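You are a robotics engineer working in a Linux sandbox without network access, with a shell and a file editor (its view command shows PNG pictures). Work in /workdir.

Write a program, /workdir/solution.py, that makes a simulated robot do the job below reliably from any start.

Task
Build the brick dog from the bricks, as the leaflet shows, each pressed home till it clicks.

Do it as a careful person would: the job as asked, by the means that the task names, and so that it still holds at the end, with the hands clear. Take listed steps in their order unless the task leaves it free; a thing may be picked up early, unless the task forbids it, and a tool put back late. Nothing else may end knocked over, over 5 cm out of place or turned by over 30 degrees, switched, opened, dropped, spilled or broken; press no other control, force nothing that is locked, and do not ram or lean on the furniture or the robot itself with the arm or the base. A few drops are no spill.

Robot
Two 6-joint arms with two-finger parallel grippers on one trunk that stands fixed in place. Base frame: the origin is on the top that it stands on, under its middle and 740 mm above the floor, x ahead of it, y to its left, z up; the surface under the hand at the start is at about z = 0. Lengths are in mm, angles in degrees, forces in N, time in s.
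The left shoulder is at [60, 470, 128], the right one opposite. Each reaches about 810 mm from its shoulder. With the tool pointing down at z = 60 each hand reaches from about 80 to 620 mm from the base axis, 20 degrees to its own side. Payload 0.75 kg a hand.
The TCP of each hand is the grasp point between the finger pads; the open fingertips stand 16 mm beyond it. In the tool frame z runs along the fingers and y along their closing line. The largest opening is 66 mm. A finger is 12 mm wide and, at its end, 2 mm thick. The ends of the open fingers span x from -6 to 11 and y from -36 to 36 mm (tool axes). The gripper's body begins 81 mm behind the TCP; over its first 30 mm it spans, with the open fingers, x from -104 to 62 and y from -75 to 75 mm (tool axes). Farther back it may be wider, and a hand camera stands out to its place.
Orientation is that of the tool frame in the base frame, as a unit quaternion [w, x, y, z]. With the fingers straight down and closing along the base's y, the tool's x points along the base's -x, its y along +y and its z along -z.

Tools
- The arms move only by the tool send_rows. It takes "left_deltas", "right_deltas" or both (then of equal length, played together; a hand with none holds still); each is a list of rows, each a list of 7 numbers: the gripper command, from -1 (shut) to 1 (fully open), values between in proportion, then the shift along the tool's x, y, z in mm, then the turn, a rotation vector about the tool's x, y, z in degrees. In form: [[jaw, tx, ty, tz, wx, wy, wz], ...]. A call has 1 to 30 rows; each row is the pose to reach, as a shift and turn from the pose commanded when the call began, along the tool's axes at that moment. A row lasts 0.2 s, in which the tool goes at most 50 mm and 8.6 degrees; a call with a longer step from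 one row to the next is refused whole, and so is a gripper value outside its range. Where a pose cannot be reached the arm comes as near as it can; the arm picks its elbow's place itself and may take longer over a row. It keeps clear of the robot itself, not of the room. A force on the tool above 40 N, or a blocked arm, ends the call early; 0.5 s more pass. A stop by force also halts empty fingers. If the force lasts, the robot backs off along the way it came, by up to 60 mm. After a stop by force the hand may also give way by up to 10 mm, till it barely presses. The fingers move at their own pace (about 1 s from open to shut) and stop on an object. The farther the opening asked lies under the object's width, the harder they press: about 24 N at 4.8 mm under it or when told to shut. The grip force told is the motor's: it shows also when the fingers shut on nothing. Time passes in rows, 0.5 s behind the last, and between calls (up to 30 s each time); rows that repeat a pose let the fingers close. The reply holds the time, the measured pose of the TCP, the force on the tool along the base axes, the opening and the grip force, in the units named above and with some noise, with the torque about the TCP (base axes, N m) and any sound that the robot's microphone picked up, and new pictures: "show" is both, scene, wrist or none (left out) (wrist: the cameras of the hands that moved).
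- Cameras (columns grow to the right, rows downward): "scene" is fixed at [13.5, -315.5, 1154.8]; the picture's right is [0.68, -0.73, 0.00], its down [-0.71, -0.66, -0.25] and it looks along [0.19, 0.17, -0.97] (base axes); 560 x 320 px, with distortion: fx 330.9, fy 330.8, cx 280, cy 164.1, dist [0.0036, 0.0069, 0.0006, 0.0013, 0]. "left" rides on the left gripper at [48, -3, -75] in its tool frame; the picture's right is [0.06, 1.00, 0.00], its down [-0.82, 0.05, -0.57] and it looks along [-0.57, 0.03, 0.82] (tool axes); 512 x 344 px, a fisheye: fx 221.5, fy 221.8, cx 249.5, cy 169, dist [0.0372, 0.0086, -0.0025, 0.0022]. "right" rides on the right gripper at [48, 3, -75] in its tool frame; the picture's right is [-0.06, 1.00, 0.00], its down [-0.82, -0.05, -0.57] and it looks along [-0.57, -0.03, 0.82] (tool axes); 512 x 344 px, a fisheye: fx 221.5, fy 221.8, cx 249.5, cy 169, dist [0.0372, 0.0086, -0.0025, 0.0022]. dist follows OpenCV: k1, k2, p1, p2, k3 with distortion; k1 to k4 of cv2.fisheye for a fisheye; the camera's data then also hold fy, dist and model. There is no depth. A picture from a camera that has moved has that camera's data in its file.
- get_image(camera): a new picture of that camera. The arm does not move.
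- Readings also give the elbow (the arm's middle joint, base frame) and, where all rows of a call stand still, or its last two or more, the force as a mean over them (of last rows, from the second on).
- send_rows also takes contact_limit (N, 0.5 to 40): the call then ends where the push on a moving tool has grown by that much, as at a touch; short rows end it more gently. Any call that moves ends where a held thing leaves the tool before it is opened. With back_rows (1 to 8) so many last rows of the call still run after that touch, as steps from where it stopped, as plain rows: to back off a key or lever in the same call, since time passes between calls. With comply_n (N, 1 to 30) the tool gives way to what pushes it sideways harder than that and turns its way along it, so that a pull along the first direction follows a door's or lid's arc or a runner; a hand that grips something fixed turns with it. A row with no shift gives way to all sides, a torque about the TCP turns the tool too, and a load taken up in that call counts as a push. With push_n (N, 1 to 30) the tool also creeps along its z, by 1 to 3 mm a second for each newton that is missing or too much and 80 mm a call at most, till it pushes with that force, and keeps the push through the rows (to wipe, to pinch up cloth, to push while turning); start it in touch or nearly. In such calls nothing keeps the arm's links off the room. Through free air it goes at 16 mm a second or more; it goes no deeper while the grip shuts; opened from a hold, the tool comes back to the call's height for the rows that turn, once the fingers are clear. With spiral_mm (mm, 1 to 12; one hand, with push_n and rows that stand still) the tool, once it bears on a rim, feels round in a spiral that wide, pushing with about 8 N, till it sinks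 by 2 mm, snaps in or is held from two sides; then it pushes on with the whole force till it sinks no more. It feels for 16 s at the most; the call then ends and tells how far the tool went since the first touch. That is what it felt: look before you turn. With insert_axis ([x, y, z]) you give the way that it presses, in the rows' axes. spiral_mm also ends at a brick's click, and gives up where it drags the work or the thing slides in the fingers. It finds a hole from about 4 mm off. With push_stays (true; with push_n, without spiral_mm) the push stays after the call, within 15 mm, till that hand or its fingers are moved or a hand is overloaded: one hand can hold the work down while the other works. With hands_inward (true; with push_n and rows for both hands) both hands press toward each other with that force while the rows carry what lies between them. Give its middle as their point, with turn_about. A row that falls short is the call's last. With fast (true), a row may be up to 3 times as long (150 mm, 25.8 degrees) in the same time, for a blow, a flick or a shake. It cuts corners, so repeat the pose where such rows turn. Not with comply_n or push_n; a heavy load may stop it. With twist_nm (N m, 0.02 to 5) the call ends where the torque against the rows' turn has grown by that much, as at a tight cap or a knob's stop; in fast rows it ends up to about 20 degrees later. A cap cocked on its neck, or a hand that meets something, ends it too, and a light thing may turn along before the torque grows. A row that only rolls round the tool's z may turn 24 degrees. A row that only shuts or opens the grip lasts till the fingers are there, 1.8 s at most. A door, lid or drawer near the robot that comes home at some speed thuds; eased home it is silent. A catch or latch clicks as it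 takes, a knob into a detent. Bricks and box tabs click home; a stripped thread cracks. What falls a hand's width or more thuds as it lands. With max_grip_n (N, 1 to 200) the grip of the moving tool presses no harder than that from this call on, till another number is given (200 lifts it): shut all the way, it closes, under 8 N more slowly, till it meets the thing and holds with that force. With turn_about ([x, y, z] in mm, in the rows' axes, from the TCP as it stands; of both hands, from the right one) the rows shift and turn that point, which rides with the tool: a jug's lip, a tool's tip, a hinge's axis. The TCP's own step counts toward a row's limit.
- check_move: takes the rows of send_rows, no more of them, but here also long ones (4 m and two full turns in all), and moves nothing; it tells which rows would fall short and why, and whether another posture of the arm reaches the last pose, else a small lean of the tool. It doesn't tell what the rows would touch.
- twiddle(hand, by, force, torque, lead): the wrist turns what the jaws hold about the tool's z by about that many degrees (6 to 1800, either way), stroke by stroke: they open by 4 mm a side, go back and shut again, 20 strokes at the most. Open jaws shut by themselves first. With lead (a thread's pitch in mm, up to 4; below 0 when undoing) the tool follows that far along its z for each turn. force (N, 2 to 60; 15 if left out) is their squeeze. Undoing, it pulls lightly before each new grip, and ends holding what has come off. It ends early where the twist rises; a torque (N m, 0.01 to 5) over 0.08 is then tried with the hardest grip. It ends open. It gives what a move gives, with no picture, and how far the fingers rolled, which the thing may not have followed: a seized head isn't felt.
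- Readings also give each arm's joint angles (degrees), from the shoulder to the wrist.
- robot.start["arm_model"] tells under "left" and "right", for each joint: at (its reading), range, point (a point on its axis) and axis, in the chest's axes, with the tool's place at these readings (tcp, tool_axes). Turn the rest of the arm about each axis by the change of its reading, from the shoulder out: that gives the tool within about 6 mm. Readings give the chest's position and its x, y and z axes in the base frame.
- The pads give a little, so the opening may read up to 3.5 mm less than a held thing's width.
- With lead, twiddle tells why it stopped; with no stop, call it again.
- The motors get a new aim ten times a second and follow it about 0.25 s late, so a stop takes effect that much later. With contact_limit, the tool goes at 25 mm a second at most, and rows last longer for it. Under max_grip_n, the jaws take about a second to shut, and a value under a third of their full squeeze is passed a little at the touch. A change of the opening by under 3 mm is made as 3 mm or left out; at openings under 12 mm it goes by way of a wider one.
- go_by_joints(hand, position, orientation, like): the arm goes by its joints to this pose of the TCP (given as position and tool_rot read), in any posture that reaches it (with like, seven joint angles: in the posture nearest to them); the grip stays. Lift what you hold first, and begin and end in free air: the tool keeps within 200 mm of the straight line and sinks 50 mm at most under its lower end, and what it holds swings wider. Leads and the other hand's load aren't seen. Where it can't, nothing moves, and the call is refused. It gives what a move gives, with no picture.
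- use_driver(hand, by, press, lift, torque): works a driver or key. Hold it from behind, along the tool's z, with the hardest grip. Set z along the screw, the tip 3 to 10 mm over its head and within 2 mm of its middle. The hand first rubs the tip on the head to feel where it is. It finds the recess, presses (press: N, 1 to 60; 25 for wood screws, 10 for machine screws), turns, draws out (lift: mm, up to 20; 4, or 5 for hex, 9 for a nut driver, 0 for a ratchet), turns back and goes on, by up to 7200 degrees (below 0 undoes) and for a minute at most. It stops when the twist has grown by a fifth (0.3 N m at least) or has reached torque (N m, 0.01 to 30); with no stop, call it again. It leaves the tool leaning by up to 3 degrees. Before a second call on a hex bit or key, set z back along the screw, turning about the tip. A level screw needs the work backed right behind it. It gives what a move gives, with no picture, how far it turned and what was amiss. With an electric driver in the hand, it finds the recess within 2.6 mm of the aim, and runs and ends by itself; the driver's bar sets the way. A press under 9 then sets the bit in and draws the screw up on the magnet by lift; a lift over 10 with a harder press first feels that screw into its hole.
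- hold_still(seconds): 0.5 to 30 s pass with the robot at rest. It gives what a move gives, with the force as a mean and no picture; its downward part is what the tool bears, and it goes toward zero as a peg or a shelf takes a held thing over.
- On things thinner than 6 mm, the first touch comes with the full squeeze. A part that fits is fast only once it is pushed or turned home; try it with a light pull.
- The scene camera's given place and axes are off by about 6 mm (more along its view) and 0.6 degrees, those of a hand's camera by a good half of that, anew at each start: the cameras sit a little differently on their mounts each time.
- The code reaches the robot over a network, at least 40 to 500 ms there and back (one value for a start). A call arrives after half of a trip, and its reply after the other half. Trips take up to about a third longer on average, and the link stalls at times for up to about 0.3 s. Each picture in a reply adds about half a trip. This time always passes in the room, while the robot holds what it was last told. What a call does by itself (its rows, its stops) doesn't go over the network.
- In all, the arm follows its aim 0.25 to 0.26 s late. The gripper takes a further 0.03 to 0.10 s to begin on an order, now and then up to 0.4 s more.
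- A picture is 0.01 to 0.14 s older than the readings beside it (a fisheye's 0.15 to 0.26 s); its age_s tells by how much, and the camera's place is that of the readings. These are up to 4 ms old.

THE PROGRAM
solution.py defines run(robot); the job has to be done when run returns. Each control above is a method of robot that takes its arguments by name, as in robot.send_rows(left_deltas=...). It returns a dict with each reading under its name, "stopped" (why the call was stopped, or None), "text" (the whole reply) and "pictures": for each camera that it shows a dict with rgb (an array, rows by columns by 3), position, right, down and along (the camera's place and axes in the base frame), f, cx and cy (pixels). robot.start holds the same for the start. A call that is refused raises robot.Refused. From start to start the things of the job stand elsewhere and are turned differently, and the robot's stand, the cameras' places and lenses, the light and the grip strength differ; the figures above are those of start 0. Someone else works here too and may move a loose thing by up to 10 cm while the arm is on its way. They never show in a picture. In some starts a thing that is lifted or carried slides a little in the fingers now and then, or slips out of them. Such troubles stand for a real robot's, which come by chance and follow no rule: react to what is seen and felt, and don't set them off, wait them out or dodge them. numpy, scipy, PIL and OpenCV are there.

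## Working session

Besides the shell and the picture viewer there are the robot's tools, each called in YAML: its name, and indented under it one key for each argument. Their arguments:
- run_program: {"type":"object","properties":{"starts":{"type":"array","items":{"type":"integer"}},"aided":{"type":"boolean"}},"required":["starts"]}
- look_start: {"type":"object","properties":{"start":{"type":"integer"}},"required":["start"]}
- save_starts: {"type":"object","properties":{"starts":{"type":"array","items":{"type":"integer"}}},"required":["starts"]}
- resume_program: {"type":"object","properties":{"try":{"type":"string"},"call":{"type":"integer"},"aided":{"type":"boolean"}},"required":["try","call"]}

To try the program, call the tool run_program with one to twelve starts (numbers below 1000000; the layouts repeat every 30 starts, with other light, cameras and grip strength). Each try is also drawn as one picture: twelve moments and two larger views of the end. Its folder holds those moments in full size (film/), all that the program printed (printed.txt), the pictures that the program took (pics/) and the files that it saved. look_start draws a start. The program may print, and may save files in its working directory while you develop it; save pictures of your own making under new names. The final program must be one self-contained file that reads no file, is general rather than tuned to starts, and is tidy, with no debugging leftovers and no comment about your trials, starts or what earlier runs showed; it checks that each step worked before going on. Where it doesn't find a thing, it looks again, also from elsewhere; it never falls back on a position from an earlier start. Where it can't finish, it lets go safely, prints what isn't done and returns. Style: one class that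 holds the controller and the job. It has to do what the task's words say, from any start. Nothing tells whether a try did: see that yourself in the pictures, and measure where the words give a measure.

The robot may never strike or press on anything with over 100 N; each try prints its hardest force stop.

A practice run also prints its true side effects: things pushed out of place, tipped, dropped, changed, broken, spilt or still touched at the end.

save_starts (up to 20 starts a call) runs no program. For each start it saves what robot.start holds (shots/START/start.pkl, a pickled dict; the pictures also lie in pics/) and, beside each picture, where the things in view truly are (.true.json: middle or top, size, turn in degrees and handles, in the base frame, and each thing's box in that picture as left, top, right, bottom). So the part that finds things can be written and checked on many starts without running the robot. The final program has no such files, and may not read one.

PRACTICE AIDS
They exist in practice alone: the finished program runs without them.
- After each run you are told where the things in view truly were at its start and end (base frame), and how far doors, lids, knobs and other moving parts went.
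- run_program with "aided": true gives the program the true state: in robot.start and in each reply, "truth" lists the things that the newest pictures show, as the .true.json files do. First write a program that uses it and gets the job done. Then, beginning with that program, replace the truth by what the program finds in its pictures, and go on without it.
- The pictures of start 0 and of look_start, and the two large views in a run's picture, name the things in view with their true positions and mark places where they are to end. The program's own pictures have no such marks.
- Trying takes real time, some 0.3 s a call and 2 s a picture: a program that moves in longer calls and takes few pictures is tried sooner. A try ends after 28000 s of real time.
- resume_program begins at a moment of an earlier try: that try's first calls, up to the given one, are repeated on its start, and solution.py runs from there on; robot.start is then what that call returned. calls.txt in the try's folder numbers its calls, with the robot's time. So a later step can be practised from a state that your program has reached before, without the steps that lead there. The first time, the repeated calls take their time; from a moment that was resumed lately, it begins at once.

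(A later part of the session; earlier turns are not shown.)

```bash
cd /workdir && sed -n 330,620p src/j1.py
```

```text
            self.note_fall(thing.kind, self.place_of(thing)[:3, 3], thing.others)

    def pick(self, things, step=None):
        """Goes to the best of the bricks and takes it. Returns the arm, or None if the close look changed the plan."""
        def above(height):
            return over(arm.chain.shoulder, self.pose_of(thing) @ way.tool, height)
        plan = self.plan_pick(things, step)
        arm, thing, way = plan.arm, plan.thing, plan.way
        thing.banned.add((arm.hand, way.key))
        if not self.approach(plan):
            thing.banned.discard((arm.hand, way.key))
            return None
        solids, thin = self.obstacles(thing), shape(thing.kind).height == PLATE
        if self.strain(arm, above(0), way.span, solids) == np.inf:
            return None
        opening = self.roomy_opening(above(0), way.span, solids)
        arm.jaw = 2 * opening / OPENING - 1
        top = apply(self.pose_of(thing), hull_points(thing.kind))[:, 2].max() - apply(above(0), TIP)[2]
        self.follow(arm, [self.reach(arm, above(max(top, 16) + 11), arm.q)], 12)
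        self.shake_in(arm, above(top + 6.5), show=True)
        before = self.pose_of(thing)
        if not self.sight(arm, self.look(arm), thing) or np.abs(to_twist(inverse(before) @ self.pose_of(thing))).max() > 4 + 4 * thing.askew:
            raise Setback('the %s is not under the fingers' % thing.kind)
        if not self.settle(arm, above(0), (2, 2, 0.8 if thin else 1.5)) and abs(pose_gap(above(0), self.tool(arm))[2]) > 3:
            raise Setback('the fingers do not get down beside the %s' % thing.kind)
        slid = (inverse(self.tool(arm)) @ self.pose_of(thing) - inverse(way.tool))[:3, 3] * [1, 0, 1]
        arm.grip = pose(slid) @ inverse(way.held)
        self.set_jaw(arm, 0)
        if abs(arm.width - way.width + 1) > 4:
            self.set_jaw(arm, opening)
            raise Setback('the fingers missed the %s' % thing.kind)
        self.forget(thing)
        arm.held, thing.width, thing.match, thing.failures = thing, way.width, 0.6, 0
        thing.askew, thing.parts = False, [(shape(thing.kind), UPRIGHT)]
        points, solids = self.load_points(arm), [s for s in solids if s is not TABLE]
        shifts = [np.array([*radius * direction, 4]) for radius in (3, 6) for direction in COMPASS[::2]]
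        self.lift(arm, 30, True, max([4 * UP] + shifts, key=lambda s: min(clearance(solids, pose(s) @ self.tool(arm), points), 4)))
        self.check_grip(arm, self.look(arm))
        return arm

    def release(self, arm, solids, first=25 * UP):
        opening, arm.held = self.roomy_opening(self.tool(arm), arm.held.width, solids), None
        self.set_jaw(arm, opening)
        self.lift(arm, 40, first=first)
        arm.jaw = 1.0

    def put_down(self, arm, step):
        """Puts the held brick on the table, as near upright as can be."""
        def above(height):
            return raised(place @ lie @ inverse(arm.grip), height)
        thing = arm.held
        lie = best_release(thing.kind, arm.grip, thing.width, max(45, 81 - int(12 * thing.failures))).lie
        place = self.free_place(arm, step, lie)
        self.travel(arm, self.reach(arm, above(45)))
        self.check_grip(arm, self.scan(arm))
        solids = self.obstacles()
        if self.strain(arm, above(1), thing.width, solids) == np.inf:
            raise Setback('the place on the table is not free')
        self.follow(arm, [self.reach(arm, above(12), arm.q)], 12)
        self.settle(arm, above(0), (5, 5, 1.5), 3)
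        if lie is UPRIGHT and thing.match > 0.35:
            self.set_place(thing, self.tool(arm) @ arm.grip, 2.0)
            thing.banned = set()
            self.loose.append(thing)
        else:
            self.note_fall(thing.kind, place[:3, 3])
        self.release(arm, solids, 25 * UP if lie is UPRIGHT else -35 * self.tool(arm)[:3, 2])

    def take_stock(self, arm, site, looseness=1.0):
        """Sees the dog and the held brick in one picture. Returns how the brick lies from its site."""
        view = self.look(arm)
        self.check_grip(arm, view)
        self.dog_seen = self.spot_dog(arm, view, looseness)
        return lying_of(arm.held.kind, site, inverse(self.dog.seen @ site) @ self.tool(arm) @ arm.grip)

    def over_site(self, arm, site, height, shift=(0, 0)):
        return self.dog.seen @ pose((*shift, height)) @ site @ inverse(arm.grip)

    def can_set(self, arm, site):
        return is_level(arm.grip) and self.strain(arm, self.over_site(arm, site, 0), arm.held.width, self.obstacles()) < np.inf

    def bring(self, arm, step, site):
        """Brings the held brick close over its site in three looks. Returns whether the plan still holds."""
        for height in (55, 30, 15):
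            if height > 15:
                self.dog.seen = self.place_of(self.dog)
                self.travel(arm, self.reach(arm, self.over_site(arm, site, height, 3 * step.away)))
            elif not self.can_set(arm, site):
                arm.held.failures += 1
                return False
            else:
                if step.away.any():
                    self.shake_in(arm, self.over_site(arm, site, 29, 4 * step.away))
                self.follow(arm, [self.reach(arm, self.over_site(arm, site, height, 4 * step.away), arm.q)], 5, show=True)
            before = self.dog.seen
            self.take_stock(arm, site, 0.1 if height > 15 else 1.0)
            if not self.dog_seen:
                raise Setback('the plate is not where it was')
            if np.abs(to_twist(inverse(before) @ self.dog.seen)).max() > 12:
                return False
        return True

    def attach(self, arm, step, site):
        """Sets the held brick on its studs, presses it and lets go. Where it lands on the studs' tops, it tries again."""
        sounds, bias = self.sounds, np.zeros(2)
        for attempt in range(8):
            if attempt and not self.can_set(arm, site):
                break
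            aim = 0.7 * COMPASS[7 * attempt % 24] * (attempt > 3) - 0.6 * step.away - bias
            self.touch_down(arm, *(self.over_site(arm, site, STUD_HEIGHT, aim + k * step.away) for k in (0, 3)))
            lying = self.take_stock(arm, site)
            if lying.above < STUD_HEIGHT + 1:
                bias = np.clip(bias + 0.3 * lying.shift, -1, 1)
            for doubt in (0.8, 0):
                if self.sounds > sounds or not is_engaged(lying, doubt):
                    break
                force = self.press(arm, lying.above, 29 if is_engaged(lying) else 16, 29, step.overhangs)
                lying = lying if self.sounds > sounds else self.take_stock(arm, site)
                if force > 26 or lying.above < 1:
                    break
            caught = self.sounds > sounds or (is_engaged(lying) and not (step.overhangs and lying.above > 1))
            if not caught:
                landed = arm.q
                self.follow(arm, [self.reach(arm, self.over_site(arm, site, 15, 3 * step.away), arm.q)], 5, show=True)
                self.take_stock(arm, site)
                caught = not self.dog_seen  # the plate has come up with the brick
                if caught:
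                    self.follow(arm, [landed], 3)
                    self.press(arm, lying.above + 1, 29, 29, step.overhangs)
            if caught:
                solids = self.obstacles()
                self.dog.parts.append((shape(step.kind), step.site))
                return self.release(arm, solids)
        arm.held.failures += 2
        raise Setback('the %s does not find its studs' % step.kind)

    def standing(self, arm, step):
        """How the piece of a step lies on the dog, or None if it isn't there."""
        view = self.look(arm)
        self.dog_seen = self.spot_dog(arm, view, 1.0)
        if not self.dog_seen:
            raise Setback('the plate is not where it was')
        T = inverse(view.camera) @ self.dog.seen @ step.site
        covers = finger_covers(inverse(arm.mount @ T), arm.width)
        covers += [(s, inverse(step.site) @ place) for s, place in self.dog.parts[1:] if place is not step.site]
        fits = [fit_edges(view, T @ pose(shift), [(shape(step.kind), UPRIGHT)], covers, (2, 2, 3, 2, 2, 2))
                for shift in ((0, 0, 0), (0, 0, 3), (2, 0, 0), (-2, 0, 0), (0, 2, 0), (0, -2, 0))]
        fit = max(fits, key=lambda fit: fit.match)
        _, share = colour_share(view, fit.T, step.kind, covers, [shape(step.kind).colour])
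        return lying_of(step.kind, step.site, inverse(T) @ fit.T) if fit.match > 0.33 and share > 0.4 else None

    def push_home(self, step):
        """Pushes with the fingertips on a piece that has not clicked, or on the head after its joint has popped."""
        def cost(option):
            arm, tool = option
            return self.strain(arm, raised(self.place_of(self.dog) @ tool, 3), opening - 8, solids) - 40 * (-1 - tool[2, 2])
        necks = [other for other in self.steps[:step.number + 1] if other.on_neck]
        pushed = necks[-1] if necks and self.pops and step.pushes % 2 == 0 else step
        (tools, opening), solids = pushing_poses(pushed), self.obstacles()
        arm, tool = min(product(self.arms, tools), key=cost)
        self.travel(arm, self.reach(arm, raised(self.place_of(self.dog) @ tool, 30)))
        lying, before = self.standing(arm, pushed), self.place_of(self.dog)
        if pushed is step and not (lying and is_engaged(lying, 5 if self.pops else 1)):
            self.dog.parts.pop()
            self.note_fall(step.kind, (before @ step.site)[:3, 3])
            raise Setback('the %s has come off again' % step.kind)
        arm.jaw = 2 * opening / OPENING - 1
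        target, above = self.dog.seen @ tool, max(lying.above, 0) if lying else 1.0
        self.follow(arm, [self.reach(arm, raised(target, 15), arm.q)], 5)
        self.touch_down(arm, raised(target, above), raised(target, above))
        if not self.is_done(step):
            self.press(arm, above + 1, 38, 38)
        step.pushes += 1
        if lying and lying.above < 0.8 and step.pushes > (3 if self.pops else 1):
            self.joints = step.number + 1
        self.lift(arm, 30)
        arm.jaw = 1.0

    # The job

    def make_room(self, step):
        """Moves aside a brick that would be too hard to grasp once the dog beside it has grown. Returns whether it did."""
        for thing in self.loose:
            uses = [later for later in self.steps[step.number + 1:] if thing.known and later.kind == thing.kind]
            if not uses or thing.looks > 5 or self.gap_to(thing, self.place_of(self.dog)[:3, 3]) > 200:
                continue
            now, then = (self.best_pick(thing, self.obstacles(thing, self.steps[step.number:end]))
                         for end in (step.number, min(step.number + 1, uses[-1].number)))
            if now and (then is None or then.cost > now.cost + 3):
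                thing.looks += 2
                arm = self.pick([thing])
                if arm:
                    self.put_down(arm, uses[-1])
                return True
        return False

    def deliver(self, arm, step):
        """Builds the held brick in if it is the step's and the grip suits, or else puts it down."""
        thing, solids = arm.held, self.obstacles()
        thing.failures += 2 * (thing.match < 0.35)
        if thing.kind == step.kind and thing.failures < 2 and is_level(arm.grip):
            cost, site = self.best_site(arm, step, inverse(arm.grip), thing.width, solids)
            if cost < self.allowance(step, solids) + 1:
                if self.bring(arm, step, site):
                    self.attach(arm, step, site)
                return
        self.put_down(arm, next((later for later in self.steps[step.number:] if later.kind == thing.kind), step))
        step.relays += thing.kind == step.kind

    def advance(self, step):
        """Does the next thing that the step needs."""
        arm = next((arm for arm in self.arms if arm.held), None)
        askew = [thing for thing in self.loose if thing.askew]
        if not self.dog_seen:
            self.find_dog(arm and [arm])
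        elif arm:
            self.deliver(arm, step)
        elif self.fallen:
            self.hunt()
        elif len(self.dog.parts) > step.number + 1:
            self.push_home(step)
        elif askew:
            self.pick(askew, step if askew[0].kind == step.kind else None)
        elif not self.make_room(step):
            self.pick(self.find(step.kind), step)

    def choose_direction(self):
        """The plate is the same either way round: the dog faces the way that is easier to build."""
        totals = []
        for _ in range(2):
            self.state[self.dog.slots[2]] += 180
            totals.append(sum(min(20, self.easiest(step, self.obstacles(later=self.steps[:step.number]))) for step in self.steps))
        self.state[self.dog.slots[2]] += 180 * (totals[0] < totals[1])

    def persist(self, action, finished, what):
        """Repeats an action until something holds, getting the hands clear after each setback."""
        troubled = False
        for _ in range(MOST_ATTEMPTS):
            try:
                for arm in self.arms if troubled else ():
                    self.withdraw(arm)
                if finished():
                    return
                troubled = False
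                action()
            except (Setback, self.robot.Refused) as trouble:
                self.report(trouble)
                troubled = True
                for thing in filter(None, (arm.held for arm in self.arms)):
                    thing.failures += 0.5
        if not finished():
            raise Defeat('gave up on ' + what)

    def is_done(self, step):
        return len(self.dog.parts) > step.number + 1 and self.joints > step.number

    def build(self):
        self.persist(self.find_dog, lambda: self.dog_seen, 'finding the plate')
        self.choose_direction()
        for step in self.steps:
            self.joints, self.pops = step.number, 0
            self.persist(lambda: self.advance(step), lambda: self.is_done(step), 'the ' + step.kind)

    def clear_away(self):
        """Puts down what a hand still holds and parks both arms."""
        for arm in self.arms:
            self.withdraw(arm)
            if arm.held:
                self.put_down(arm, self.steps[len(self.dog.parts) - 1])
        for arm in self.arms:
            self.park(arm)

    def report(self, trouble):
        print('Trying again:', trouble)

    def work(self):
        try:
            self.build()
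            print('The dog is built, and every piece has been pressed home.')
        except Defeat as defeat:
            missing = self.steps[min(self.joints, len(self.dog.parts) - 1) if self.dog else 0:]
            print('Not finished: %s. Not on yet: %s.' % (defeat, ', '.join(step.kind for step in missing)))
        try:
            self.persist(self.clear_away, lambda: all(arm.parked for arm in self.arms), 'parking the arms')
        except Defeat as defeat:
            print('Not finished: %s.' % defeat)
```

```bash
cd /workdir && cat src/k0.py src/g0.py src/dev_tail.py src/x_drop.py
```

```text
# Kinematics of an arm; its third joint is fixed

JOINTS = [0, 1, 3, 4, 5, 6]
OPENING, WRIST, STRETCH = 66.0, 200.0, 602.0
DOWN = np.diag([-1.0, 1.0, -1.0])

def quaternion_pose(position, q):
    return pose(position, Rotation.from_quat([q[1], q[2], q[3], q[0]]).as_matrix())

def heading(T):
    return np.degrees(np.arctan2(T[1, 0], T[0, 0]))

def wrap(angle, period=360.0):
    return (angle + period / 2) % period - period / 2

def make_chain(data, chest):
    points = apply(chest, np.array(data['point'], float)[JOINTS])
    axes = unit(np.array(data['axis'], float)[JOINTS] @ chest[:3, :3].T)
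    crosses = np.array([np.cross(np.eye(3), a) for a in axes])
    tool = chest @ pose(data['tcp'], Rotation.from_matrix(np.array(data['tool_axes'], float).T).as_matrix())
    return Record(points=points, axes=axes, crosses=crosses, tool=tool, shoulder=points[1],
                  at=np.array(data['at'], float)[JOINTS], limits=np.array(data['range'], float)[JOINTS])

def forward(chain, q):
    R, p, points, axes = np.eye(3), np.zeros(3), np.empty((6, 3)), np.empty((6, 3))
    for k, angle in enumerate(np.radians(q - chain.at)):
        points[k], axes[k] = R @ chain.points[k] + p, R @ chain.axes[k]
        R = R @ (np.eye(3) + np.sin(angle) * chain.crosses[k] + (1 - np.cos(angle)) * chain.crosses[k] @ chain.crosses[k])
        p = points[k] - R @ chain.points[k]
    T = pose(p, R) @ chain.tool
    return T, np.vstack([np.cross(axes, T[:3, 3] - points).T * np.pi / 180, axes.T])

def pose_gap(target, T):
    return np.r_[target[:3, 3] - T[:3, 3], Rotation.from_matrix(target[:3, :3] @ T[:3, :3].T).as_rotvec(degrees=True)]

def solve_joints(chain, target, seed=None):
    if seed is None:
        def bearing(T):
            return np.degrees(np.arctan2(*(T[:3, 3] - chain.shoulder)[1::-1]))
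        seed = np.array([chain.at[0], 0, 90, 0, 90, 0.0])
        seed[0] = wrap(seed[0] + (bearing(target) - bearing(chain.tool)) * chain.axes[0, 2])
        T, J = forward(chain, seed)
        seed[5] = wrap(heading(target) - heading(T)) * np.sign(J[5, 5])
    q = np.array(seed, float)
    for _ in range(30):
        T, J = forward(chain, q)
        gap = pose_gap(target, T)
        if np.abs(gap).max() < 0.002:
            return q
        step = np.linalg.solve(J.T @ J + 1e-4 * np.eye(6), J.T @ gap)
        q += step * min(1.0, 20 / np.abs(step).max())
    return None

# The hand's shape, obstacles and grasps

TIP = np.array([3.0, 0.0, 16.0])
BODY_BOXES = (((-35, 35), (-78, 78), (-110, -68)), ((35, 64), (-14, 14), (-100, -62)),
              ((-118, -30), (-28, 28), (-160, -85)), ((-40, 40), (-40, 40), (-245, -110)))
LEAFLET_LEAN, POLE, RAIL_HEIGHT, RAIL_DEPTH = 21.0, 27.0, 182.0, 68.0

def down(x, y, z, yaw):
    return pose((x, y, z), turn(z=yaw) @ DOWN)

def raised(T, lift):
    return pose((0, 0, lift)) @ T

def over(shoulder, tool, height):
    """A pose so far above another; near the arm's base also farther out, as far as the fingers can slide that way."""
    out, along = (tool[:3, 3] - shoulder) * [1, 1, 0], unit(np.cross(tool[:3, 1], UP))
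    return pose(height * (UP + 0.7 * (np.linalg.norm(out) < 175) * np.sign(along @ out) * along)) @ tool

def turned_about(T, pivot, rotation):
    return pose(pivot, rotation) @ pose(-np.asarray(pivot)) @ T

def box_surface(spans, spacing):
    axes = [np.linspace(low, high, int((high - low) / spacing) + 2) for low, high in spans]
    points = np.stack(np.meshgrid(*axes), -1).reshape(-1, 3)
    return points[np.isclose(points[..., None], np.array(spans)).any((1, 2))]

@lru_cache(None)
def brick_points(kind):
    s = shape(kind)
    return s.corners if s.form == 'round' else box_surface([*np.c_[-s.half, s.half], (0, s.height)], 11)

@lru_cache(None)
def hand_parts():
    corners = np.array(FINGER_HULLS[0])
    tip, root = corners[[0, 1, 3, 2]], corners[[5, 4, 7, 6]]
    rims = [tip + (root - tip) * s for s in np.linspace(0, 1.1, 13) ** 1.5]
    finger = np.vstack([rim + (np.roll(rim, 1, 0) - rim) * s for rim in rims for s in (0, 1 / 3, 2 / 3)])
    return finger, np.vstack([box_surface(spans, 22) for spans in BODY_BOXES])

def hand_points(width):
    finger, body = hand_parts()
    finger = finger + [0, width / 2, 0]
    return np.vstack([finger, finger * [1, -1, 1], body])

def solid(place, half, top, rounding=0.0):
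    """An upright box with rounded sides that reaches down without end."""
    return Record(back=inverse(place), half=np.array(half, float), top=top, rounding=rounding)

TABLE = solid(UPRIGHT, (3000, 3000), -1)

def part_solids(s, place):
    if place[2, 2] < 0.99:
        points = apply(place, hull_points(s.kind))
        centre, size, yaw = cv2.minAreaRect(points[:, :2].astype(np.float32))
        return [solid(flat(*centre, 0, yaw), np.array(size) / 2, points[:, 2].max())]
    rounding = s.half[0] if s.form == 'round' else 0.0
    studs = solid(place @ pose(s.studs.mean(0)), np.ptp(s.studs[:, :2], axis=0) / 2 + STUD_RADIUS, STUD_HEIGHT, STUD_RADIUS)
    return [solid(place, s.half, s.height, rounding), studs]

def leaflet_solid(x, y_from, y_to):
    foot = pose((x - 3, (y_from + y_to) / 2, 0), turn(y=LEAFLET_LEAN))
    return solid(foot @ pose((100, 0, 0)), (100, (y_to - y_from) / 2 + 5), 300)

def wall_solids(x, y):
    """The walls beyond the table's corner, each with its rail that juts out over the table."""
    faces = [pose((x, y, RAIL_HEIGHT), turn(z=yaw) @ turn(y=-90)) for yaw in (0, -90)]
    return [body for face in faces for body in (solid(face, (3000, 3000), 25), solid(face, (35, 3000), RAIL_DEPTH))]

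def distances(solids, points):
    """Signed distance from each solid to each point."""
    back = np.array([s.back for s in solids])
    rounding, top = np.array([[s.rounding, s.top] for s in solids]).T[..., None]
    local = points @ back[:, :3, :3].transpose(0, 2, 1) + back[:, None, :3, 3]
    x, y = np.moveaxis(np.abs(local[..., :2]) - np.array([s.half for s in solids])[:, None], -1, 0) + rounding
    side = np.hypot(np.maximum(x, 0), np.maximum(y, 0)) + np.minimum(np.maximum(x, y), 0) - rounding
    above = local[..., 2] - top
    return np.hypot(np.maximum(side, 0), np.maximum(above, 0)) + np.minimum(np.maximum(side, above), 0)

def rooms(solids, tool, points):
    """Room between each solid and points that ride on the tool; those far from the fingertips need more."""
    return (distances(solids, apply(tool, points)) - 0.05 * np.clip(TIP[2] - points[:, 2], 0, 120)).min(1)

def clearance(solids, tool, points):
    return float(rooms(solids, tool, points).min())

@lru_cache(None)
def grasps(kind):
    """Ways to hold an upright brick, the most upright first. Only from the level ones can it be set on studs."""
    s, ways = shape(kind), []
    skews = (0,) if s.form == 'round' else (0, 24, -24)
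    for yaw, skew in product(range(0, 360, 15 if s.form == 'round' else 90), skews):
        across = 1 if yaw % 180 == 0 or s.form == 'round' else 0
        width = 2 * s.half[across]
        span = width + (7 + 0.1 * width) * bool(skew)
        if span > 50 or (s.form == 'slope' and across == 0):
            continue
        for pitch, roll in product(range(-48, 49, 8), (0, 5, -5, 10, -10)):
            dip = 5.6 * abs(np.sin(np.radians(pitch))) + width / 2 * abs(np.sin(np.radians(roll)))
            height = 7.5 + 0.5 * dip if s.height == BRICK else 2.0 + 0.7 * dip
            if height > s.height - (2.2 if roll else 1.4):
                continue
            nearer = np.clip((abs(pitch) - 24) / 3, 0, s.half[1 - across] - 7.9) * np.sign(pitch) * (s.form == 'box')
            centre = pose((-5.5 if s.form == 'slope' else 0, 0, height + 3)) @ down(0, 0, 0, yaw) @ pose((-nearer, 0, 0))
            tool, held = (centre @ pose(rotation=turn(z=-k * skew) @ turn(y=pitch) @ turn(x=k * roll)) @ pose(3 * UP - TIP)
                          for k in (1, 0))
            cost = (pitch / 12) ** 2 + abs(roll) * 0.8 + (width > 40) + 0.5 * (yaw % 90 != 0) + (width < 20) + 7 * bool(skew)
            ways.append(Record(tool=tool, held=held, width=width, span=span, cost=cost, level=roll == skew == 0 and abs(pitch) < 36,
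                               key=(yaw, skew, pitch, roll)))
    return sorted(ways, key=lambda way: way.cost)

def is_level(grip):
    """Whether a brick sits in the fingers so that it can be set on studs."""
    return grip[2, 2] < -0.79 and abs(grip[1, 2]) < 0.07

def landing_cost(kind, up, drop=0.0):
    """How far from upright a brick ends that is let go over the table with this direction of its own pointing up.
    One that lands on its side with energy to spare may roll on to its studs."""
    s = shape(kind)
    normals, points = s.planes[:, :3], hull_points(kind) - mass_centre(kind)
    heights = (points @ normals.T).max(0)
    downs = -unit(up + 0.25 * np.vstack([np.eye(3), -np.eye(3)]))
    faces = (downs @ normals.T / heights).argmax(1)
    cost, height = 10 * (1 + normals[faces, 2]), heights[faces]
    spare, barrier = drop - (points @ up).min() - height, np.hypot(height, s.height - mass_centre(kind)[2]) - height
    return float(np.mean(cost + (cost > 1) * (20 - cost) * np.clip((spare + 0.1) / barrier / 3, 0, 0.8)))

def best_release(kind, grip, width, most=81):
    """The pose over the table in which to let go of a held brick so that it ends as near upright as the hand allows."""
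    hand, options = apply(inverse(grip), hand_points(width + 10)), []
    margins = 0.05 * np.clip(TIP[2] - hand_points(width + 10)[:, 2], 0, 120) - 0.5
    if (hand[:, 2] - margins).min() > -1:
        return Record(lie=UPRIGHT, cost=0.0)
    for pitch, roll in [(p, 0) for p in range(-most, most + 1, 3)] + [(0, r) for r in range(-60, 61, 6) if r]:
        lie = resting(kind, DOWN @ turn(y=pitch, x=roll) @ grip[:3, :3])
        drop = max(0, (margins - apply(lie, hand)[:, 2]).max())
        cost = landing_cost(kind, lie[2, :3], drop) + (drop / 12) ** 2 + (pitch / 70) ** 2 + (roll / 40) ** 2
        options.append(Record(lie=raised(lie, drop), cost=cost))
    return min(options, key=lambda option: option.cost)

@lru_cache(64)
def righting_grasps(kind, up):
    """Ways to hold a brick that has fallen over; first those from which the hand can turn it farthest back."""
    s, points, up, ways = shape(kind), hull_points(kind), unit(np.array(up)), []
    axes = {'box': np.eye(3), 'slope': np.eye(3)[1:], 'round': np.vstack([np.c_[COMPASS[:12], np.zeros(12)], UP])}[s.form]
    middle = np.array([-6.5 if s.form == 'slope' else 0, 0, s.height / 2])
    for (index, axis), sign, pitch, aside in product(enumerate(axes), (1, -1), range(-48, 49, 8), (0, 1)[:1 + (s.form == 'box')]):
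        along = points @ axis
        if np.ptp(along) > 50 or abs(axis @ up) > (0.14 if s.form == 'round' and not axis[2] else 0.5):
            continue
        across, ahead = sign * axis, -unit(up - (up @ axis) * axis)
        forth = np.cross(across, ahead)
        rotation = np.c_[forth, across, ahead] @ turn(y=pitch)
        centre = middle + axis * ((along.min() + along.max()) / 2 - middle @ axis)
        centre = centre - forth * aside * np.sign(pitch) * np.clip(np.ptp(points @ forth) / 2 - 9, 0, 20)
        lowest = (points @ up).min() + 2 + 4 * abs(np.sin(np.radians(pitch)))
        centre = centre + up * max(0, lowest - (centre + 3 * rotation[:, 2]) @ up)
        tool = pose(centre, rotation) @ pose(3 * UP - TIP)
        cost = best_release(kind, inverse(tool), np.ptp(along)).cost + (pitch / 40) ** 2 + 0.3 * aside
        ways.append(Record(tool=tool, held=tool, width=np.ptp(along), span=np.ptp(along) + 2, cost=2 * cost, level=False,
                           key=(index, sign, pitch, aside)))
    return sorted(ways, key=lambda way: way.cost)

import pickle, time, traceback, base64, zlib
np.set_printoptions(suppress=True, precision=2, linewidth=160)
def brief(r):
    return [l[:230] for l in r['text'].split('\n') if not l.startswith(('left_','right_','chest','t:','truth','right joints','left joints','stops so far'))]
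OUT=open('dev.txt','w'); RESUME=None
class Counting:
    def __init__(self,robot): self.r=robot; self.n=0; self.asks=0; self.start=robot.start; self.Refused=robot.Refused
    def __getattr__(self,name):
        def f(**k):
            self.n+=1; self.asks+=name=='check_move'
            return getattr(self.r,name)(**k)
        return f
class Dev(BrickDog):
    def __init__(self, robot):
        self.log=[]; self.t=0; self.forces=[]; self.snaps={}; robot=Counting(robot); self.robot=robot
        if RESUME:
            robot.n,d=pickle.loads(zlib.decompress(base64.b64decode(RESUME))); self.__dict__.update(d); self.pictures={}; self.reply={}
        else: super().__init__(robot)
    @property
    def calls(self): return self.robot.n
    def say(self,*a): print('[%d %.0f]'%(self.calls,self.t),*a,file=OUT,flush=True)
    def read(self, reply):
        super().read(reply); self.t=reply['t']; self.reply=reply
        b=brief(reply)
        if self.calls>0 and (b and (b!=['heard: click'] or not any(f.name=='press' for f in traceback.extract_stack()[-7:])) or reply['stopped']): self.say('  reply',b,*([(a.hand,self.tool(a)[:3,3],self.tool(a)[:3,2],self.tool(a)[:3,0]) for a in self.arms if not a.parked] if reply['stopped'] else ()))
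    def listen(self,reply):
        if 'left_position' not in reply and 'heard' in reply.get('text',''): self.say('  SIDE reply',reply['text'][-200:])
        return super().listen(reply)
    def advance(self,step):
        self.snaps[self.calls]=zlib.compress(pickle.dumps((self.calls,{k:v for k,v in self.__dict__.items() if k not in('robot','log','snaps','pictures','reply')})))
        super().advance(step)
    def build(self):
        if not RESUME: return super().build()
        first=min(self.joints,len(self.dog.parts)-1)
        for step in self.steps[first:]:
            if step.number>first: self.joints,self.pops=step.number,0
            self.persist(lambda: self.advance(step), lambda: self.is_done(step), 'the ' + step.kind)
    def is_done(self,step):
        r=super().is_done(step)
        if r: self.say('DONE',step.number,step.kind,'pushes',step.pushes,'pops',self.pops,'asks',self.robot.asks)
        return r
    def look(self, arm):
        if arm.hand not in self.pictures:
            self.pictures[arm.hand]=self.listen(self.robot.get_image(camera=arm.hand))['pictures'][arm.hand]
        p=dict(self.pictures[arm.hand]); v=super().look(arm)
        p['rgb']=cv2.imencode('.png',p['rgb'])[1]
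        self.log.append(dict(picture=p,camera=v.camera.copy(),hand=arm.hand,q=arm.q.copy(),tool=self.tool(arm),mount=arm.mount,width=arm.width,t=self.t,call=self.calls,fits=[],
                             held=arm.held and arm.held.kind,grip=getattr(arm,'grip',None),who=[f.name for f in traceback.extract_stack()[-5:-1]],foot=self.foot(),
                             fallen=self.fallen and self.fallen.kind,dog=self.dog and (self.place_of(self.dog),len(self.dog.parts)),truth=self.reply.get('truth')))
        return v
    def measure(self, arm, view, thing, T, slack=None):
        f=super().measure(arm, view, thing, T, slack)
        self.log[-1]['fits'].append((thing.kind,f.match,f.count,f.T,f.uv.astype(np.float32))); return f
    def update(self, arm, view, thing, fit):
        before=self.state[thing.slots].copy(); ok=super().update(arm, view, thing, fit)
        self.log[-1]['camera']=view.camera.copy()
        if not ok: self.say('  rejected',thing.kind,round(fit.match,2),fit.count,to_twist(inverse(self.place_of(thing))@view.camera@fit.T))
        elif thing is self.dog and np.abs(before-self.state[thing.slots]).max()>5: self.say('  dog moved',before,self.state[thing.slots])
        return ok
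    def has_strayed(self,arm,q):
        g=pose_gap(forward(arm.chain,q)[0],arm.reading); r=super().has_strayed(arm,q)
        if np.linalg.norm(g[:3])>12 or np.linalg.norm(g[3:])>2: self.say('  STRAY',r,g,traceback.extract_stack()[-3].name)
        return r
    def report(self,trouble): self.say('SETBACK',trouble)
    def check_grip(self,arm,view):
        g=arm.grip; f=super().check_grip(arm,view); d=to_twist(arm.grip@inverse(g)); d[:3]=arm.grip[:3,3]-g[:3,3]
        self.log[-1]['fits'].append(('held',f.match,f.count,f.T,f.uv.astype(np.float32)))
        if np.abs(d).max()>1.2 or f.match<.45: self.say('  grip %.2f %d'%(f.match,f.count),d)
        return f
    def take_stock(self,arm,site,looseness=1.0):
        l=super().take_stock(arm,site,looseness)
        if not self.dog_seen: self.say('  UNSEEN dog',[(f[0],round(f[1],2),f[2]) for f in self.log[-1]['fits']])
        if l.above<9: self.say('  lying aside %.2f above %.2f'%(l.aside,l.above),to_twist(l.gap),'F',arm.push,'n',getattr(self,'tries',0),'m %.2f %.2f'%(self.log[-1]['fits'][0][1],self.log[-1]['fits'][-1][1]))
        return l
    def press(self,arm,*a):
        self.forces=[]; z=self.tool(arm)[2,3]; c=self.joints; r=super().press(arm,*a)
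        self.say('  press',' '.join('%.0f/%.1f%s'%(f,z-h,s) for f,h,s in self.forces)); return r
    def play(self,arm,path,show=False):
        r=super().play(arm,path,show); self.forces=self.forces[-40:]+[(arm.push,float(self.tool(arm)[2,3]),''.join(re.findall('heard:(.*)',self.reply['text'])))]; return r
    def touch_down(self,arm,target,beside):
        c=self.calls; super().touch_down(arm,target,beside); self.tries=self.calls-c-1
    def plan_pick(self,things,step=None):
        p=super().plan_pick(things,step); T=self.pose_of(p.thing)@p.way.tool
        self.say('plan',p.thing.kind,self.state[p.thing.slots],p.arm.hand,'cost %.1f/%.1f'%(p.cost,p.way.cost),p.way.key,'ASKEW %s'%self.pose_of(p.thing)[2] if p.thing.askew else ''); return p
    def put_down(self,arm,step):
        r=best_release(arm.held.kind,arm.grip,arm.held.width); self.say('put down',arm.held.kind,'' if r.lie is UPRIGHT else ('FLIP',r.lie[2],round(r.cost,1)))
        super().put_down(arm,step); self.say('  at',self.tool(arm)[:3,3])
    def look_at(self,centre,heights,twist=0,arms=None): self.say('look at',centre[:2],round(heights[0])); return super().look_at(centre,heights,twist,arms)
    def survey(self):
        super().survey(); self.say('SURVEYED known',sum(t.known for t in self.loose),'unknown',sum(not t.known for t in self.loose),'foot',np.round(self.foot() or 0))
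    def standing(self,arm,step):
        l=super().standing(arm,step); self.say('TOP PRESS',step.number,'standing',l and to_twist(l.gap)); return l
    def spot_fallen(self,view,near,radius):
        G=super().spot_fallen(view,near,radius); g=max(G,key=lambda g:g.score,default=None)
        if g: self.log[-1]['fits'].append(('FALLEN',g.fit.match,g.fit.count,g.fit.T,g.fit.uv.astype(np.float32)))
        self.say('  fallen?',len(G),*((middle_of(g),g.place[2],round(g.fit.match,2),round(g.score,1)) if g else ())); return G
    def confirm(self,guess):
        g=super().confirm(guess); self.say('CONFIRM',middle_of(guess),*((middle_of(g),g.place[2],g.leans) if g else ('NO',))); return g
    def is_gone(self,view,thing):
        g=super().is_gone(view,thing)
        if g and thing.known: self.say('  gone',thing.kind,self.state[thing.slots],thing.noticed)
        return g
    def settle(self,arm,target,tolerance,tries=4):
        c=self.calls; r=super().settle(arm,target,tolerance,tries)
        if not r: self.say('  settle',r,self.calls-c,pose_gap(target,self.tool(arm)),self.reply[arm.hand+'_wrist_force'],self.reply[arm.hand+'_torque'],arm.lead)
        return r
    def inventory(self):
        return [(t.kind,t.known,self.state[t.slots].round(1).tolist(),round(t.detail,2),{k:round(v,2) for k,v in t.votes.items()}) for t in self.loose]
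    def save(self):
        pickle.dump(dict(log=self.log,loose=self.inventory(),dog=self.dog and self.state[self.dog.slots]),open('log.pkl','wb'))
        pickle.dump(self.snaps,open('snaps.pkl','wb'))

def run(robot):
    J=Dev(robot); t0=time.process_time()
    try: J.work()
    except Exception: J.say(traceback.format_exc())
    finally: J.save()
    print('parts',J.dog and len(J.dog.parts)-1,'joints',J.joints,'sounds',J.sounds,'t',J.t,'cpu %.0f'%(time.process_time()-t0))

VARIANTS=((('black slope',-5,-2,1,0),('orange 2x2',-5,2,1,0),('white 1x2',-1.5,-2,1,0),('white 2x4',4,2,1,0),('blue plate',3.5,2,4,0),('red round',-1,2,1,0)),
(('white 2x8',0,2,1,0),('black round',-3,2,4,0),('black 2x3',-4.5,-2,1,0),('orange 2x4',4,-2,1,0),('orange slope',2,2,4,0),('blue plate',3.5,-2,4,0)))

_deliver=Dev.deliver
def deliver(self,arm,step):
    if not getattr(step,'dropped',0):
        step.dropped=1; rng=np.random.default_rng(int(self.t*10))
        spot=self.free_place(arm,step,np.eye(4)); p=spot[:3,3]+[0,0,rng.uniform(100,115)]; out=unit((p-arm.chain.shoulder)*[1,1,0]); b=np.degrees(np.arctan2(out[1],out[0]))
        for k in range(40):
            T=turned_about(down(*p,b+rng.choice([0,180,90,-90])),p,turn(*np.cross(out,UP)*rng.uniform(55,85)))
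            q=self.joints_for(arm,T)
            if q is not None and clearance(self.obstacles(),T,self.load_points(arm))>8: break
        else: return _deliver(self,arm,step)
        self.travel(arm,q); self.say('DROP',step.kind,p.round(),(T@arm.grip)[2,:3]); self.set_jaw(arm,66); self.lose(arm); raise Setback('dropped')
    _deliver(self,arm,step)
Dev.deliver=deliver
def build(self):
    global LEAFLET
    LEAFLET=VARIANTS[int(self.robot.start['left_position'][0]*10)%2]; self.steps=leaflet_steps()
    for s in self.steps: s.overhangs=False
    self.persist(self.find_dog, lambda: self.dog_seen, 'finding the plate')
    for step in self.steps:
        self.joints,self.pops=step.number,0
        try: self.persist(lambda: self.advance(step), lambda: self.is_done(step), 'the ' + step.kind)
        except Defeat as e:
            self.say('DEFEAT',e); self.fallen=None; self.surveys=0
            for a in self.arms:
                if a.held: self.withdraw(a); self.put_down(a,step)
            self.fallen=None
            for t in self.loose: t.askew=False
            self.dog.parts=(self.dog.parts+[self.dog.parts[0]])[:step.number+2]
Dev.build=build
```

```bash
cd /workdir && cat src/d0.py src/p0.py; ls runs | tail -30
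```

```text
# Finding things in a picture

COMPASS = np.c_[np.cos(np.arange(24) * np.pi / 12), np.sin(np.arange(24) * np.pi / 12)]
FAMILIES = (('white', 'black'), ('orange',), ('red',), ('blue',))
UP, UPRIGHT = np.array([0.0, 0.0, 1.0]), np.eye(4)

def symmetry(kind):
    s = shape(kind)
    return 360 if s.form == 'slope' else 90 if s.half[0] == s.half[1] else 180

def family(kind):
    return next(colours for colours in FAMILIES if KINDS[kind][0] in colours)

@lru_cache(None)
def hull_points(kind):
    s = shape(kind)
    points = np.vstack([s.corners] + [stud + ring(STUD_RADIUS, STUD_HEIGHT, 6)[0] for stud in s.studs])
    return points[ConvexHull(points).vertices]

def mass_centre(kind):
    s = shape(kind)
    return np.array([-2.5 if s.form == 'slope' else 0, 0, 0.55 * s.height + 1.4])

def middle_of(guess):
    return apply(guess.place, mass_centre(guess.kind))

def resting(kind, rotation, level=0.0):
    """The pose of a turned piece with its middle over the origin and its lowest point on a level."""
    x, y, _ = rotation[:, 2] * shape(kind).height / 2
    return pose((-x, -y, level - (hull_points(kind) @ rotation[2]).min()), rotation)

@lru_cache(None)
def attitudes(kind):
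    """All the ways that a fallen piece may be tipped, each with whether it then lies flat on a face."""
    ways = []
    for tilt in range(0, 181, 15):
        step = 15 if 30 < tilt < 150 else 30 if tilt % 180 else 360
        for side in range(0, symmetry(kind), step):
            rotation = turn(y=tilt) @ turn(z=side)
            ways.append((rotation, (shape(kind).planes[:, :3] @ rotation[2]).min() < -0.99))
    return ways

def finger_hulls(width):
    return [(np.array(hull, float) + [0, width / 2, 0]) * [1, side, 1] for hull in FINGER_HULLS for side in (-1, 1)]

def shadow_mask(view, hulls):
    mask, back = np.zeros(view.usable.shape, np.uint8), inverse(view.camera)
    for corners in hulls:
        for face in apply(back, corners)[ConvexHull(corners).simplices]:
            border = np.vstack([np.linspace(a, b, 8) for a, b in zip(face, np.roll(face, -1, 0))])
            if border[:, 2].max() > 0:
                cv2.fillPoly(mask, [project(view, border).round().astype(np.int32)], 1)
    return mask

def on_level(view, uv, z):
    directions, eye = rays(view, uv) @ view.camera[:3, :3].T, view.camera[:3, 3]
    return eye + directions * ((z - eye[2]) / np.minimum(directions[:, 2:], -0.05))

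def is_below(view, point):
    eye = view.camera[:3, 3]
    return np.linalg.norm(point[:2] - eye[:2]) < 1.25 * eye[2] + 20

def patches(view, colours, hidden, widest=None):
    """Outlines of what has one of the colours; with widest (px), without the parts that are wider than that."""
    chance = sum(view.colour[CHANNEL[c]] for c in colours)
    mask = cv2.morphologyEx((chance > 0.5).astype(np.uint8), cv2.MORPH_CLOSE, np.ones((3, 3)))
    mask &= view.usable & (hidden == 0)
    if widest:
        core = cv2.distanceTransform(np.pad(mask, 1, mode='edge'), cv2.DIST_L2, 5)[1:-1, 1:-1] > widest / 2
        mask &= cv2.distanceTransform(1 - core.astype(np.uint8), cv2.DIST_L2, 5) > widest * 0.54 + 1
    mask = cv2.morphologyEx(mask, cv2.MORPH_OPEN, np.ones((3, 3)))
    return [c for c in cv2.findContours(mask, cv2.RETR_EXTERNAL, cv2.CHAIN_APPROX_NONE)[0] if cv2.contourArea(c) > 30]

def sheets(view, hidden):
    """Outlines of white things that are larger than any brick."""
    return [c for c in patches(view, ('white',), hidden) if np.ptp(on_level(view, c, 0), axis=0).max() > 190]

def sheet_feet(view, hidden):
    """Where standing sheets meet the table, as x and the span of y."""
    bare = view.colour[CHANNEL['wood']] * (hidden == 0)
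    for outline in sheets(view, hidden):
        points = on_level(view, outline, 0)
        before = project(view, apply(inverse(view.camera), points - [7, 0, 0]))
        foot = points[(points[:, 0] < np.percentile(points[:, 0], 3) + 12) & (sample(bare, before) > 0.5)]
        if len(foot) > 40 and np.ptp(foot[:, 1]) > 70 and foot[:, 0].min() > 400:
            yield np.median(foot[:, 0]), foot[:, 1].min(), foot[:, 1].max()

def table_reach(views, line, outward):
    """How far the bare table goes on from a line of points, in the given direction."""
    points, bare, seen = line + np.arange(0, 500, 5)[:, None, None] * outward, 0, 1e-3
    for view in views:
        uv, clear = project(view, apply(inverse(view.camera), points)), np.float32(view.usable & (view.hidden == 0))
        bare, seen = bare + sample(clear * view.colour[CHANNEL['wood']], uv), seen + sample(clear, uv)
    return 5 * np.argmin(np.r_[(bare / seen).mean(1) > 0.25, False])

def table_corner(views):
    """Where the table ends ahead and to the right."""
    return (520 + table_reach(views, np.linspace((520, -560, 0), (520, 400, 0), 60), np.array([1, 0, 0])),
            -590 - table_reach(views, np.linspace((180, -590, 0), (520, -590, 0), 40), np.array([0, -1, 0])))

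def sheet_mask(view, hidden, foot):
    """The pixels of the leaflet; where its foot is known, without a white brick that lies before it."""
    mask = cv2.drawContours(np.zeros_like(hidden), sheets(view, hidden), -1, 1, cv2.FILLED)
    v, u = np.nonzero(mask)
    if foot and len(u):
        points = on_level(view, np.c_[u, v], 0)
        mask[v, u] = (points[:, 0] > foot[0] - 6) | (points[:, 1] < foot[1] - 30) | (points[:, 1] > foot[2] + 30)
    return mask

def blobs(view, hidden, foot, families=FAMILIES):
    """Coloured patches, with their detail in pixels per mm and their area in square mm.
    'cut' is the share of the outline that something hides; 'sure' tells the directions without."""
    sheet = sheet_mask(view, hidden, foot)
    blocked, beside = (cv2.dilate(mask, np.ones((3, 3), np.uint8)) for mask in (hidden | (1 - view.usable), sheet))
    for colours in families:
        for contour in patches(view, colours, hidden | sheet, 70 * view.K[0, 0] / (view.camera[2, 3] - BRICK)):
            u, v = contour[:, 0].T
            moments, spans = cv2.moments(cv2.convexHull(contour)), contour[:, 0] @ COMPASS.T
            touching, inside = (blocked | beside)[v, u], cv2.drawContours(np.zeros_like(hidden), [contour], 0, 1, cv2.FILLED) > 0
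            centre = np.array([moments['m10'], moments['m01']]) / moments['m00']
            point = on_level(view, centre, 10)[0]
            detail = view.K[0, 0] / np.linalg.norm(point - view.camera[:3, 3])
            yield Record(colours=colours, shares={c: view.colour[CHANNEL[c]][inside].mean() for c in colours},
                         centre=centre, point=point, detail=detail, area=moments['m00'] / detail ** 2, spans=spans.max(0),
                         sure=touching[spans.argmax(0)] == 0, cut=(blocked[v, u] if foot else touching).mean())

def outline_guesses(view, blob, kind, rest=UPRIGHT):
    """Places and turns at which the silhouette of a piece that rests so fits the blob, with the misfit in mm."""
    s, points, level = shape(kind), apply(rest, hull_points(kind)), abs(rest[2, 2]) > 0.99
    centre = on_level(view, blob.centre, (points[:, 2].min() + points[:, 2].max()) / 2 - 1)[0] * [1, 1, 0]
    yaws = np.arange(0, symmetry(kind) if level else 360, 3.0)
    turns = Rotation.from_rotvec(np.outer(yaws, UP), degrees=True).as_matrix()
    back = inverse(view.camera)
    uv = project(view, apply(back, points @ turns.transpose(0, 2, 1) + centre))
    J = (project(view, apply(back, centre + np.eye(3)[:2])) - project(view, apply(back, centre))).T
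    size, weights = np.sqrt(abs(np.linalg.det(J))), np.where(blob.sure, 1.0, 0.1)
    gaps = blob.spans - (uv @ COMPASS.T).max(1) - (1.2 if s.colour == 'black' else 0.3)
    shifts = np.linalg.lstsq(COMPASS @ J * weights[:, None], (gaps * weights).T, rcond=None)[0].T
    gaps -= shifts @ (COMPASS @ J).T
    gaps = np.where(blob.sure | (gaps > 0), gaps, 0.1 * gaps)
    misfit = np.sqrt(gaps.var(1) + 0.3 * gaps.mean(1) ** 2) / size
    if s.form == 'round' and level:
        chosen = range(0, len(yaws), 5)
    else:
        chosen = np.flatnonzero((misfit <= np.roll(misfit, 1)) & (misfit < np.roll(misfit, -1)))
        chosen = sorted(chosen, key=lambda k: misfit[k])[:2 if level and s.form == 'box' else 4]
    return [Record(kind=kind, misfit=misfit[k], size=size, place=flat(*(centre[:2] + shifts[k]), 0, yaws[k]) @ rest) for k in chosen]

def judge(view, blob, guess, covers, spread, slack=2.5):
    """Fits a guess to the picture's edges, about its middle and along the table's axes, and scores it."""
    s, reach = shape(guess.kind), max(3, slack * guess.size)
    frame = pose(apply(guess.place, UP * s.height / 2))
    part = inverse(frame) @ guess.place
    guess.fit = fit_edges(view, inverse(view.camera) @ frame, [(s, part)], [(c, inverse(frame) @ p) for c, p in covers],
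                          spread, (reach, reach, max(3, reach / 2), 2, 2, 1.5, 1.5))
    guess.place = view.camera @ guess.fit.T @ part
    guess.score = (guess.fit.match - 0.15) * guess.fit.count ** 0.45 - 0.5 * guess.misfit + blob.shares[s.colour]
    return guess

def identify(view, blob, covers, spread):
    """The upright pieces on the table that the blob may be, the likeliest first."""
    guesses = [g for kind in KINDS if blob.shares.get(KINDS[kind][0], 0) > 0.25 for g in outline_guesses(view, blob, kind)]
    blob.misfits = {g.kind: g.misfit for g in sorted(guesses, key=lambda g: -g.misfit)}
    least = min(blob.misfits.values(), default=0)
    guesses = [judge(view, blob, g, covers, spread) for g in guesses
               if g.misfit < min(least + 1.5, 2.8 + 0.03 * shape(g.kind).half[0])]
    return sorted((g for g in guesses if g.fit.match > 0.4), key=lambda g: -g.score)

def fallen_guesses(view, blob, kind, levels, may_lean):
    """The poses, on any of the levels, in which a piece explains the blob best."""
    flats, tipped = [], []
    for (rotation, is_flat), level in product(attitudes(kind), levels):
        if is_flat or may_lean:
            (flats if is_flat else tipped).extend(outline_guesses(view, blob, kind, resting(kind, rotation, level)))
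    flats, tipped = (sorted((g for g in group if g.misfit < 5), key=lambda g: g.misfit)[:40] for group in (flats, tipped))
    for guess in flats:
        judge(view, blob, guess, view.covers, (5, 5, 2, 0.5, 0.5, 5)).leans = False
    for guess in tipped:
        judge(view, blob, guess, view.covers, (5, 5, 4, 8, 8, 6), 3.5).leans = True
    return [g for group in (flats, tipped) for g in sorted(group, key=lambda g: -g.score)[:6] if g.fit.match > 0.25]

def colour_share(view, T, kind, covers, colours):
    """How much of a piece is in view, and how much of that has one of the colours. The covers are in its own frame."""
    s, eye = shape(kind), inverse(T)[:3, 3]
    points = np.vstack([(s.edges[0] - mass_centre(kind)) * scale + mass_centre(kind) for scale in (0.3, 0.6, 0.85)])
    uv = project(view, apply(T, points))
    free = sample(view.usable, uv, cv2.INTER_NEAREST) > 0
    for cover, place in covers:
        free &= ~behind_solid(cover.planes, apply(inverse(place), points), apply(inverse(place), eye))
    return free.mean(), sum(sample(view.colour[CHANNEL[c]], uv[free]).sum() for c in colours) / max(free.sum(), 1)

def agreement(views, guess):
    """How well one pose of a piece fits several pictures; a picture counts as far as it shows the piece."""
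    frame = pose(apply(guess.place, mass_centre(guess.kind)))
    parts, rows = [(shape(guess.kind), inverse(frame) @ guess.place)], []
    for view in views:
        T, covers = inverse(view.camera) @ frame, [(c, inverse(frame) @ p) for c, p in view.covers]
        fit = fit_edges(view, T, parts, covers, (0.7, 0.7, 0.7, 0.5, 0.5, 0.5), (4, 3, 2, 1.5, 1.5))
        covers = [(c, inverse(guess.place) @ p) for c, p in view.covers]
        seen, share = colour_share(view, fit.T @ parts[0][1], guess.kind, covers, family(guess.kind))
        uv = project(view, apply(fit.T @ parts[0][1], hull_points(guess.kind)))
        around = uv[(uv @ COMPASS.T).argmax(0)] + 5 * COMPASS
        spill = sample(view.colour[CHANNEL[shape(guess.kind).colour]] * (view.covered == 0), around).mean()
        merit = fit.merit[np.unique(np.round(fit.uv / 2), axis=0, return_index=True)[1]]
        rows.append((seen, merit.sum() / max(len(merit), 1) * min(1, share / 0.6) * min(1, 1.15 - spill), len(merit)))
    seen, match, count = np.reshape(rows, (-1, 3)).T
    guess.match = seen @ match / max(seen.sum(), 1.7)
    return (guess.match - 0.18 - 0.03 * guess.leans) * count.sum() ** 0.45

def plate_guess(view, hidden):
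    """Where a rectangle of the base plate's size covers the most green and the least bare table."""
    free = (hidden == 0) & (view.usable > 0)
    green = np.argwhere(free & (view.colour[CHANNEL['green']] > 0.7))[:, ::-1]
    if len(green) < 300:
        return None
    centre, span = np.median(on_level(view, green[::5], PLATE), 0), np.arange(-240, 241, 3.0)
    grid = np.stack(np.meshgrid(span, span, indexing='ij'), -1)
    worth = ((view.colour[CHANNEL['green']] - view.colour[CHANNEL['wood']]) * free).astype(np.float32)
    best = None
    for yaw in np.arange(0, 180, 3.0):
        points = grid @ turn(z=yaw)[:, :2].T + centre
        cover = sample(worth, project(view, apply(inverse(view.camera), points)))
        sums = cv2.boxFilter(cover, -1, (33, 65), borderType=cv2.BORDER_CONSTANT)
        k = np.unravel_index(sums.argmax(), sums.shape)
        if best is None or sums[k] > best.share:
            best = Record(share=sums[k], x=points[k][0], y=points[k][1], yaw=yaw)
    return best

# The leaflet

LEAFLET = (  # piece; its middle in studs from the plate's middle, toward the nose and to the side; its level in plates; its turn
    ('white 2x4', -4, 0, 1, 90), ('white 2x4', 2, 0, 1, 90), ('red round', 5, 0, 1, 0),
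    ('orange 2x2', -4, 0, 4, 0), ('orange 2x2', 2, 0, 4, 0),
    ('white 2x8', -1, 0, 7, 0),
    ('orange 2x3', 1.5, 0, 10, 0), ('black 2x3', -1.5, 0, 10, 0), ('orange 2x2', -4, 0, 10, 0),
    ('blue plate', 1.5, 0, 13, 0), ('orange slope', -4, 0, 13, 0),
    ('white 2x4', 2, 0, 14, 0), ('white 1x2', -4.5, 0, 16, 0),
    ('orange 2x4', 1, 0, 17, 90), ('black round', 3, 0, 17, 0),
    ('orange 2x2', 1, 0, 20, 0),
    ('black slope', 1, -2, 20, -90), ('black slope', 1, 2, 20, 90),
)

def leaflet_steps():
    """The steps, each with the direction that leads away from a piece already beside it."""
    steps = []
    for number, (kind, x, y, level, yaw) in enumerate(LEAFLET):
        step = Record(number=number, kind=kind, site=flat(x * PITCH, y * PITCH, level * PLATE, yaw), away=np.zeros(2),
                      on_neck=x == 1 and y == 0, overhangs=y != 0, relays=0, pushes=0)
        for other in steps:
            offset = step.site[:3, 3] - other.site[:3, 3]
            span = sum(np.abs(s.site[:2, :2]) @ shape(s.kind).half for s in (step, other))
            if offset[2] == 0 and (np.abs(offset[:2]) < span + 1).all():
                step.away = unit(offset[:2])
        steps.append(step)
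    return steps

def lying_of(kind, site, gap):
    """How a piece lies that is off its site by gap: at worst aside, and on average shifted and above."""
    studs = shape(kind).studs * [1, 1, 0]
    moved = apply(gap, studs) - studs
    return Record(aside=np.linalg.norm(moved[:, :2], axis=1).max(), shift=site[:2, :2] @ moved[:, :2].mean(0),
                  above=moved[:, 2].mean(), gap=gap)

def is_engaged(lying, doubt=0.0):
    """The deeper a piece has sunk, the surer it is that its studs are in."""
    return lying.aside < doubt + np.interp(lying.above, (2.3, 3.3, 4.0, 4.6, 5.2), (2.5, 1.0, 0.5, 0.4, 0))

def pushing_poses(step):
    """Poses with the fingertips on two rows of studs, and their opening. An ear alone would lever the head off,
    so there the second finger bears on the far side of the head."""
    x, y, z = shape(step.kind).studs.mean(0) + UP * STUD_HEIGHT
    x, turned, opening = (x - PITCH, 90, 2 * PITCH - 2) if step.overhangs else (x, 0, PITCH - 2)
    return [step.site @ down(x, y, z, turned + yaw) @ pose(rotation=turn(y=pitch)) @ pose(-TIP)
            for pitch in (0, 8, -8, 16, -16, 24, -24) for yaw in (0, 180)], opening
026_start11
026_start3
026_start5
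026_start9
027_start10
027_start2
027_start7
027_start8
028_start7
029_start0
029_start17
029_start28
029_start4
029_start7
029_start8
030_start0
031_start1
031_start12
031_start16
031_start23
032_start43
032_start44
033_start43
034_start43
035_start43
036_start43
037_start1
037_start14
037_start23
037_start6
```

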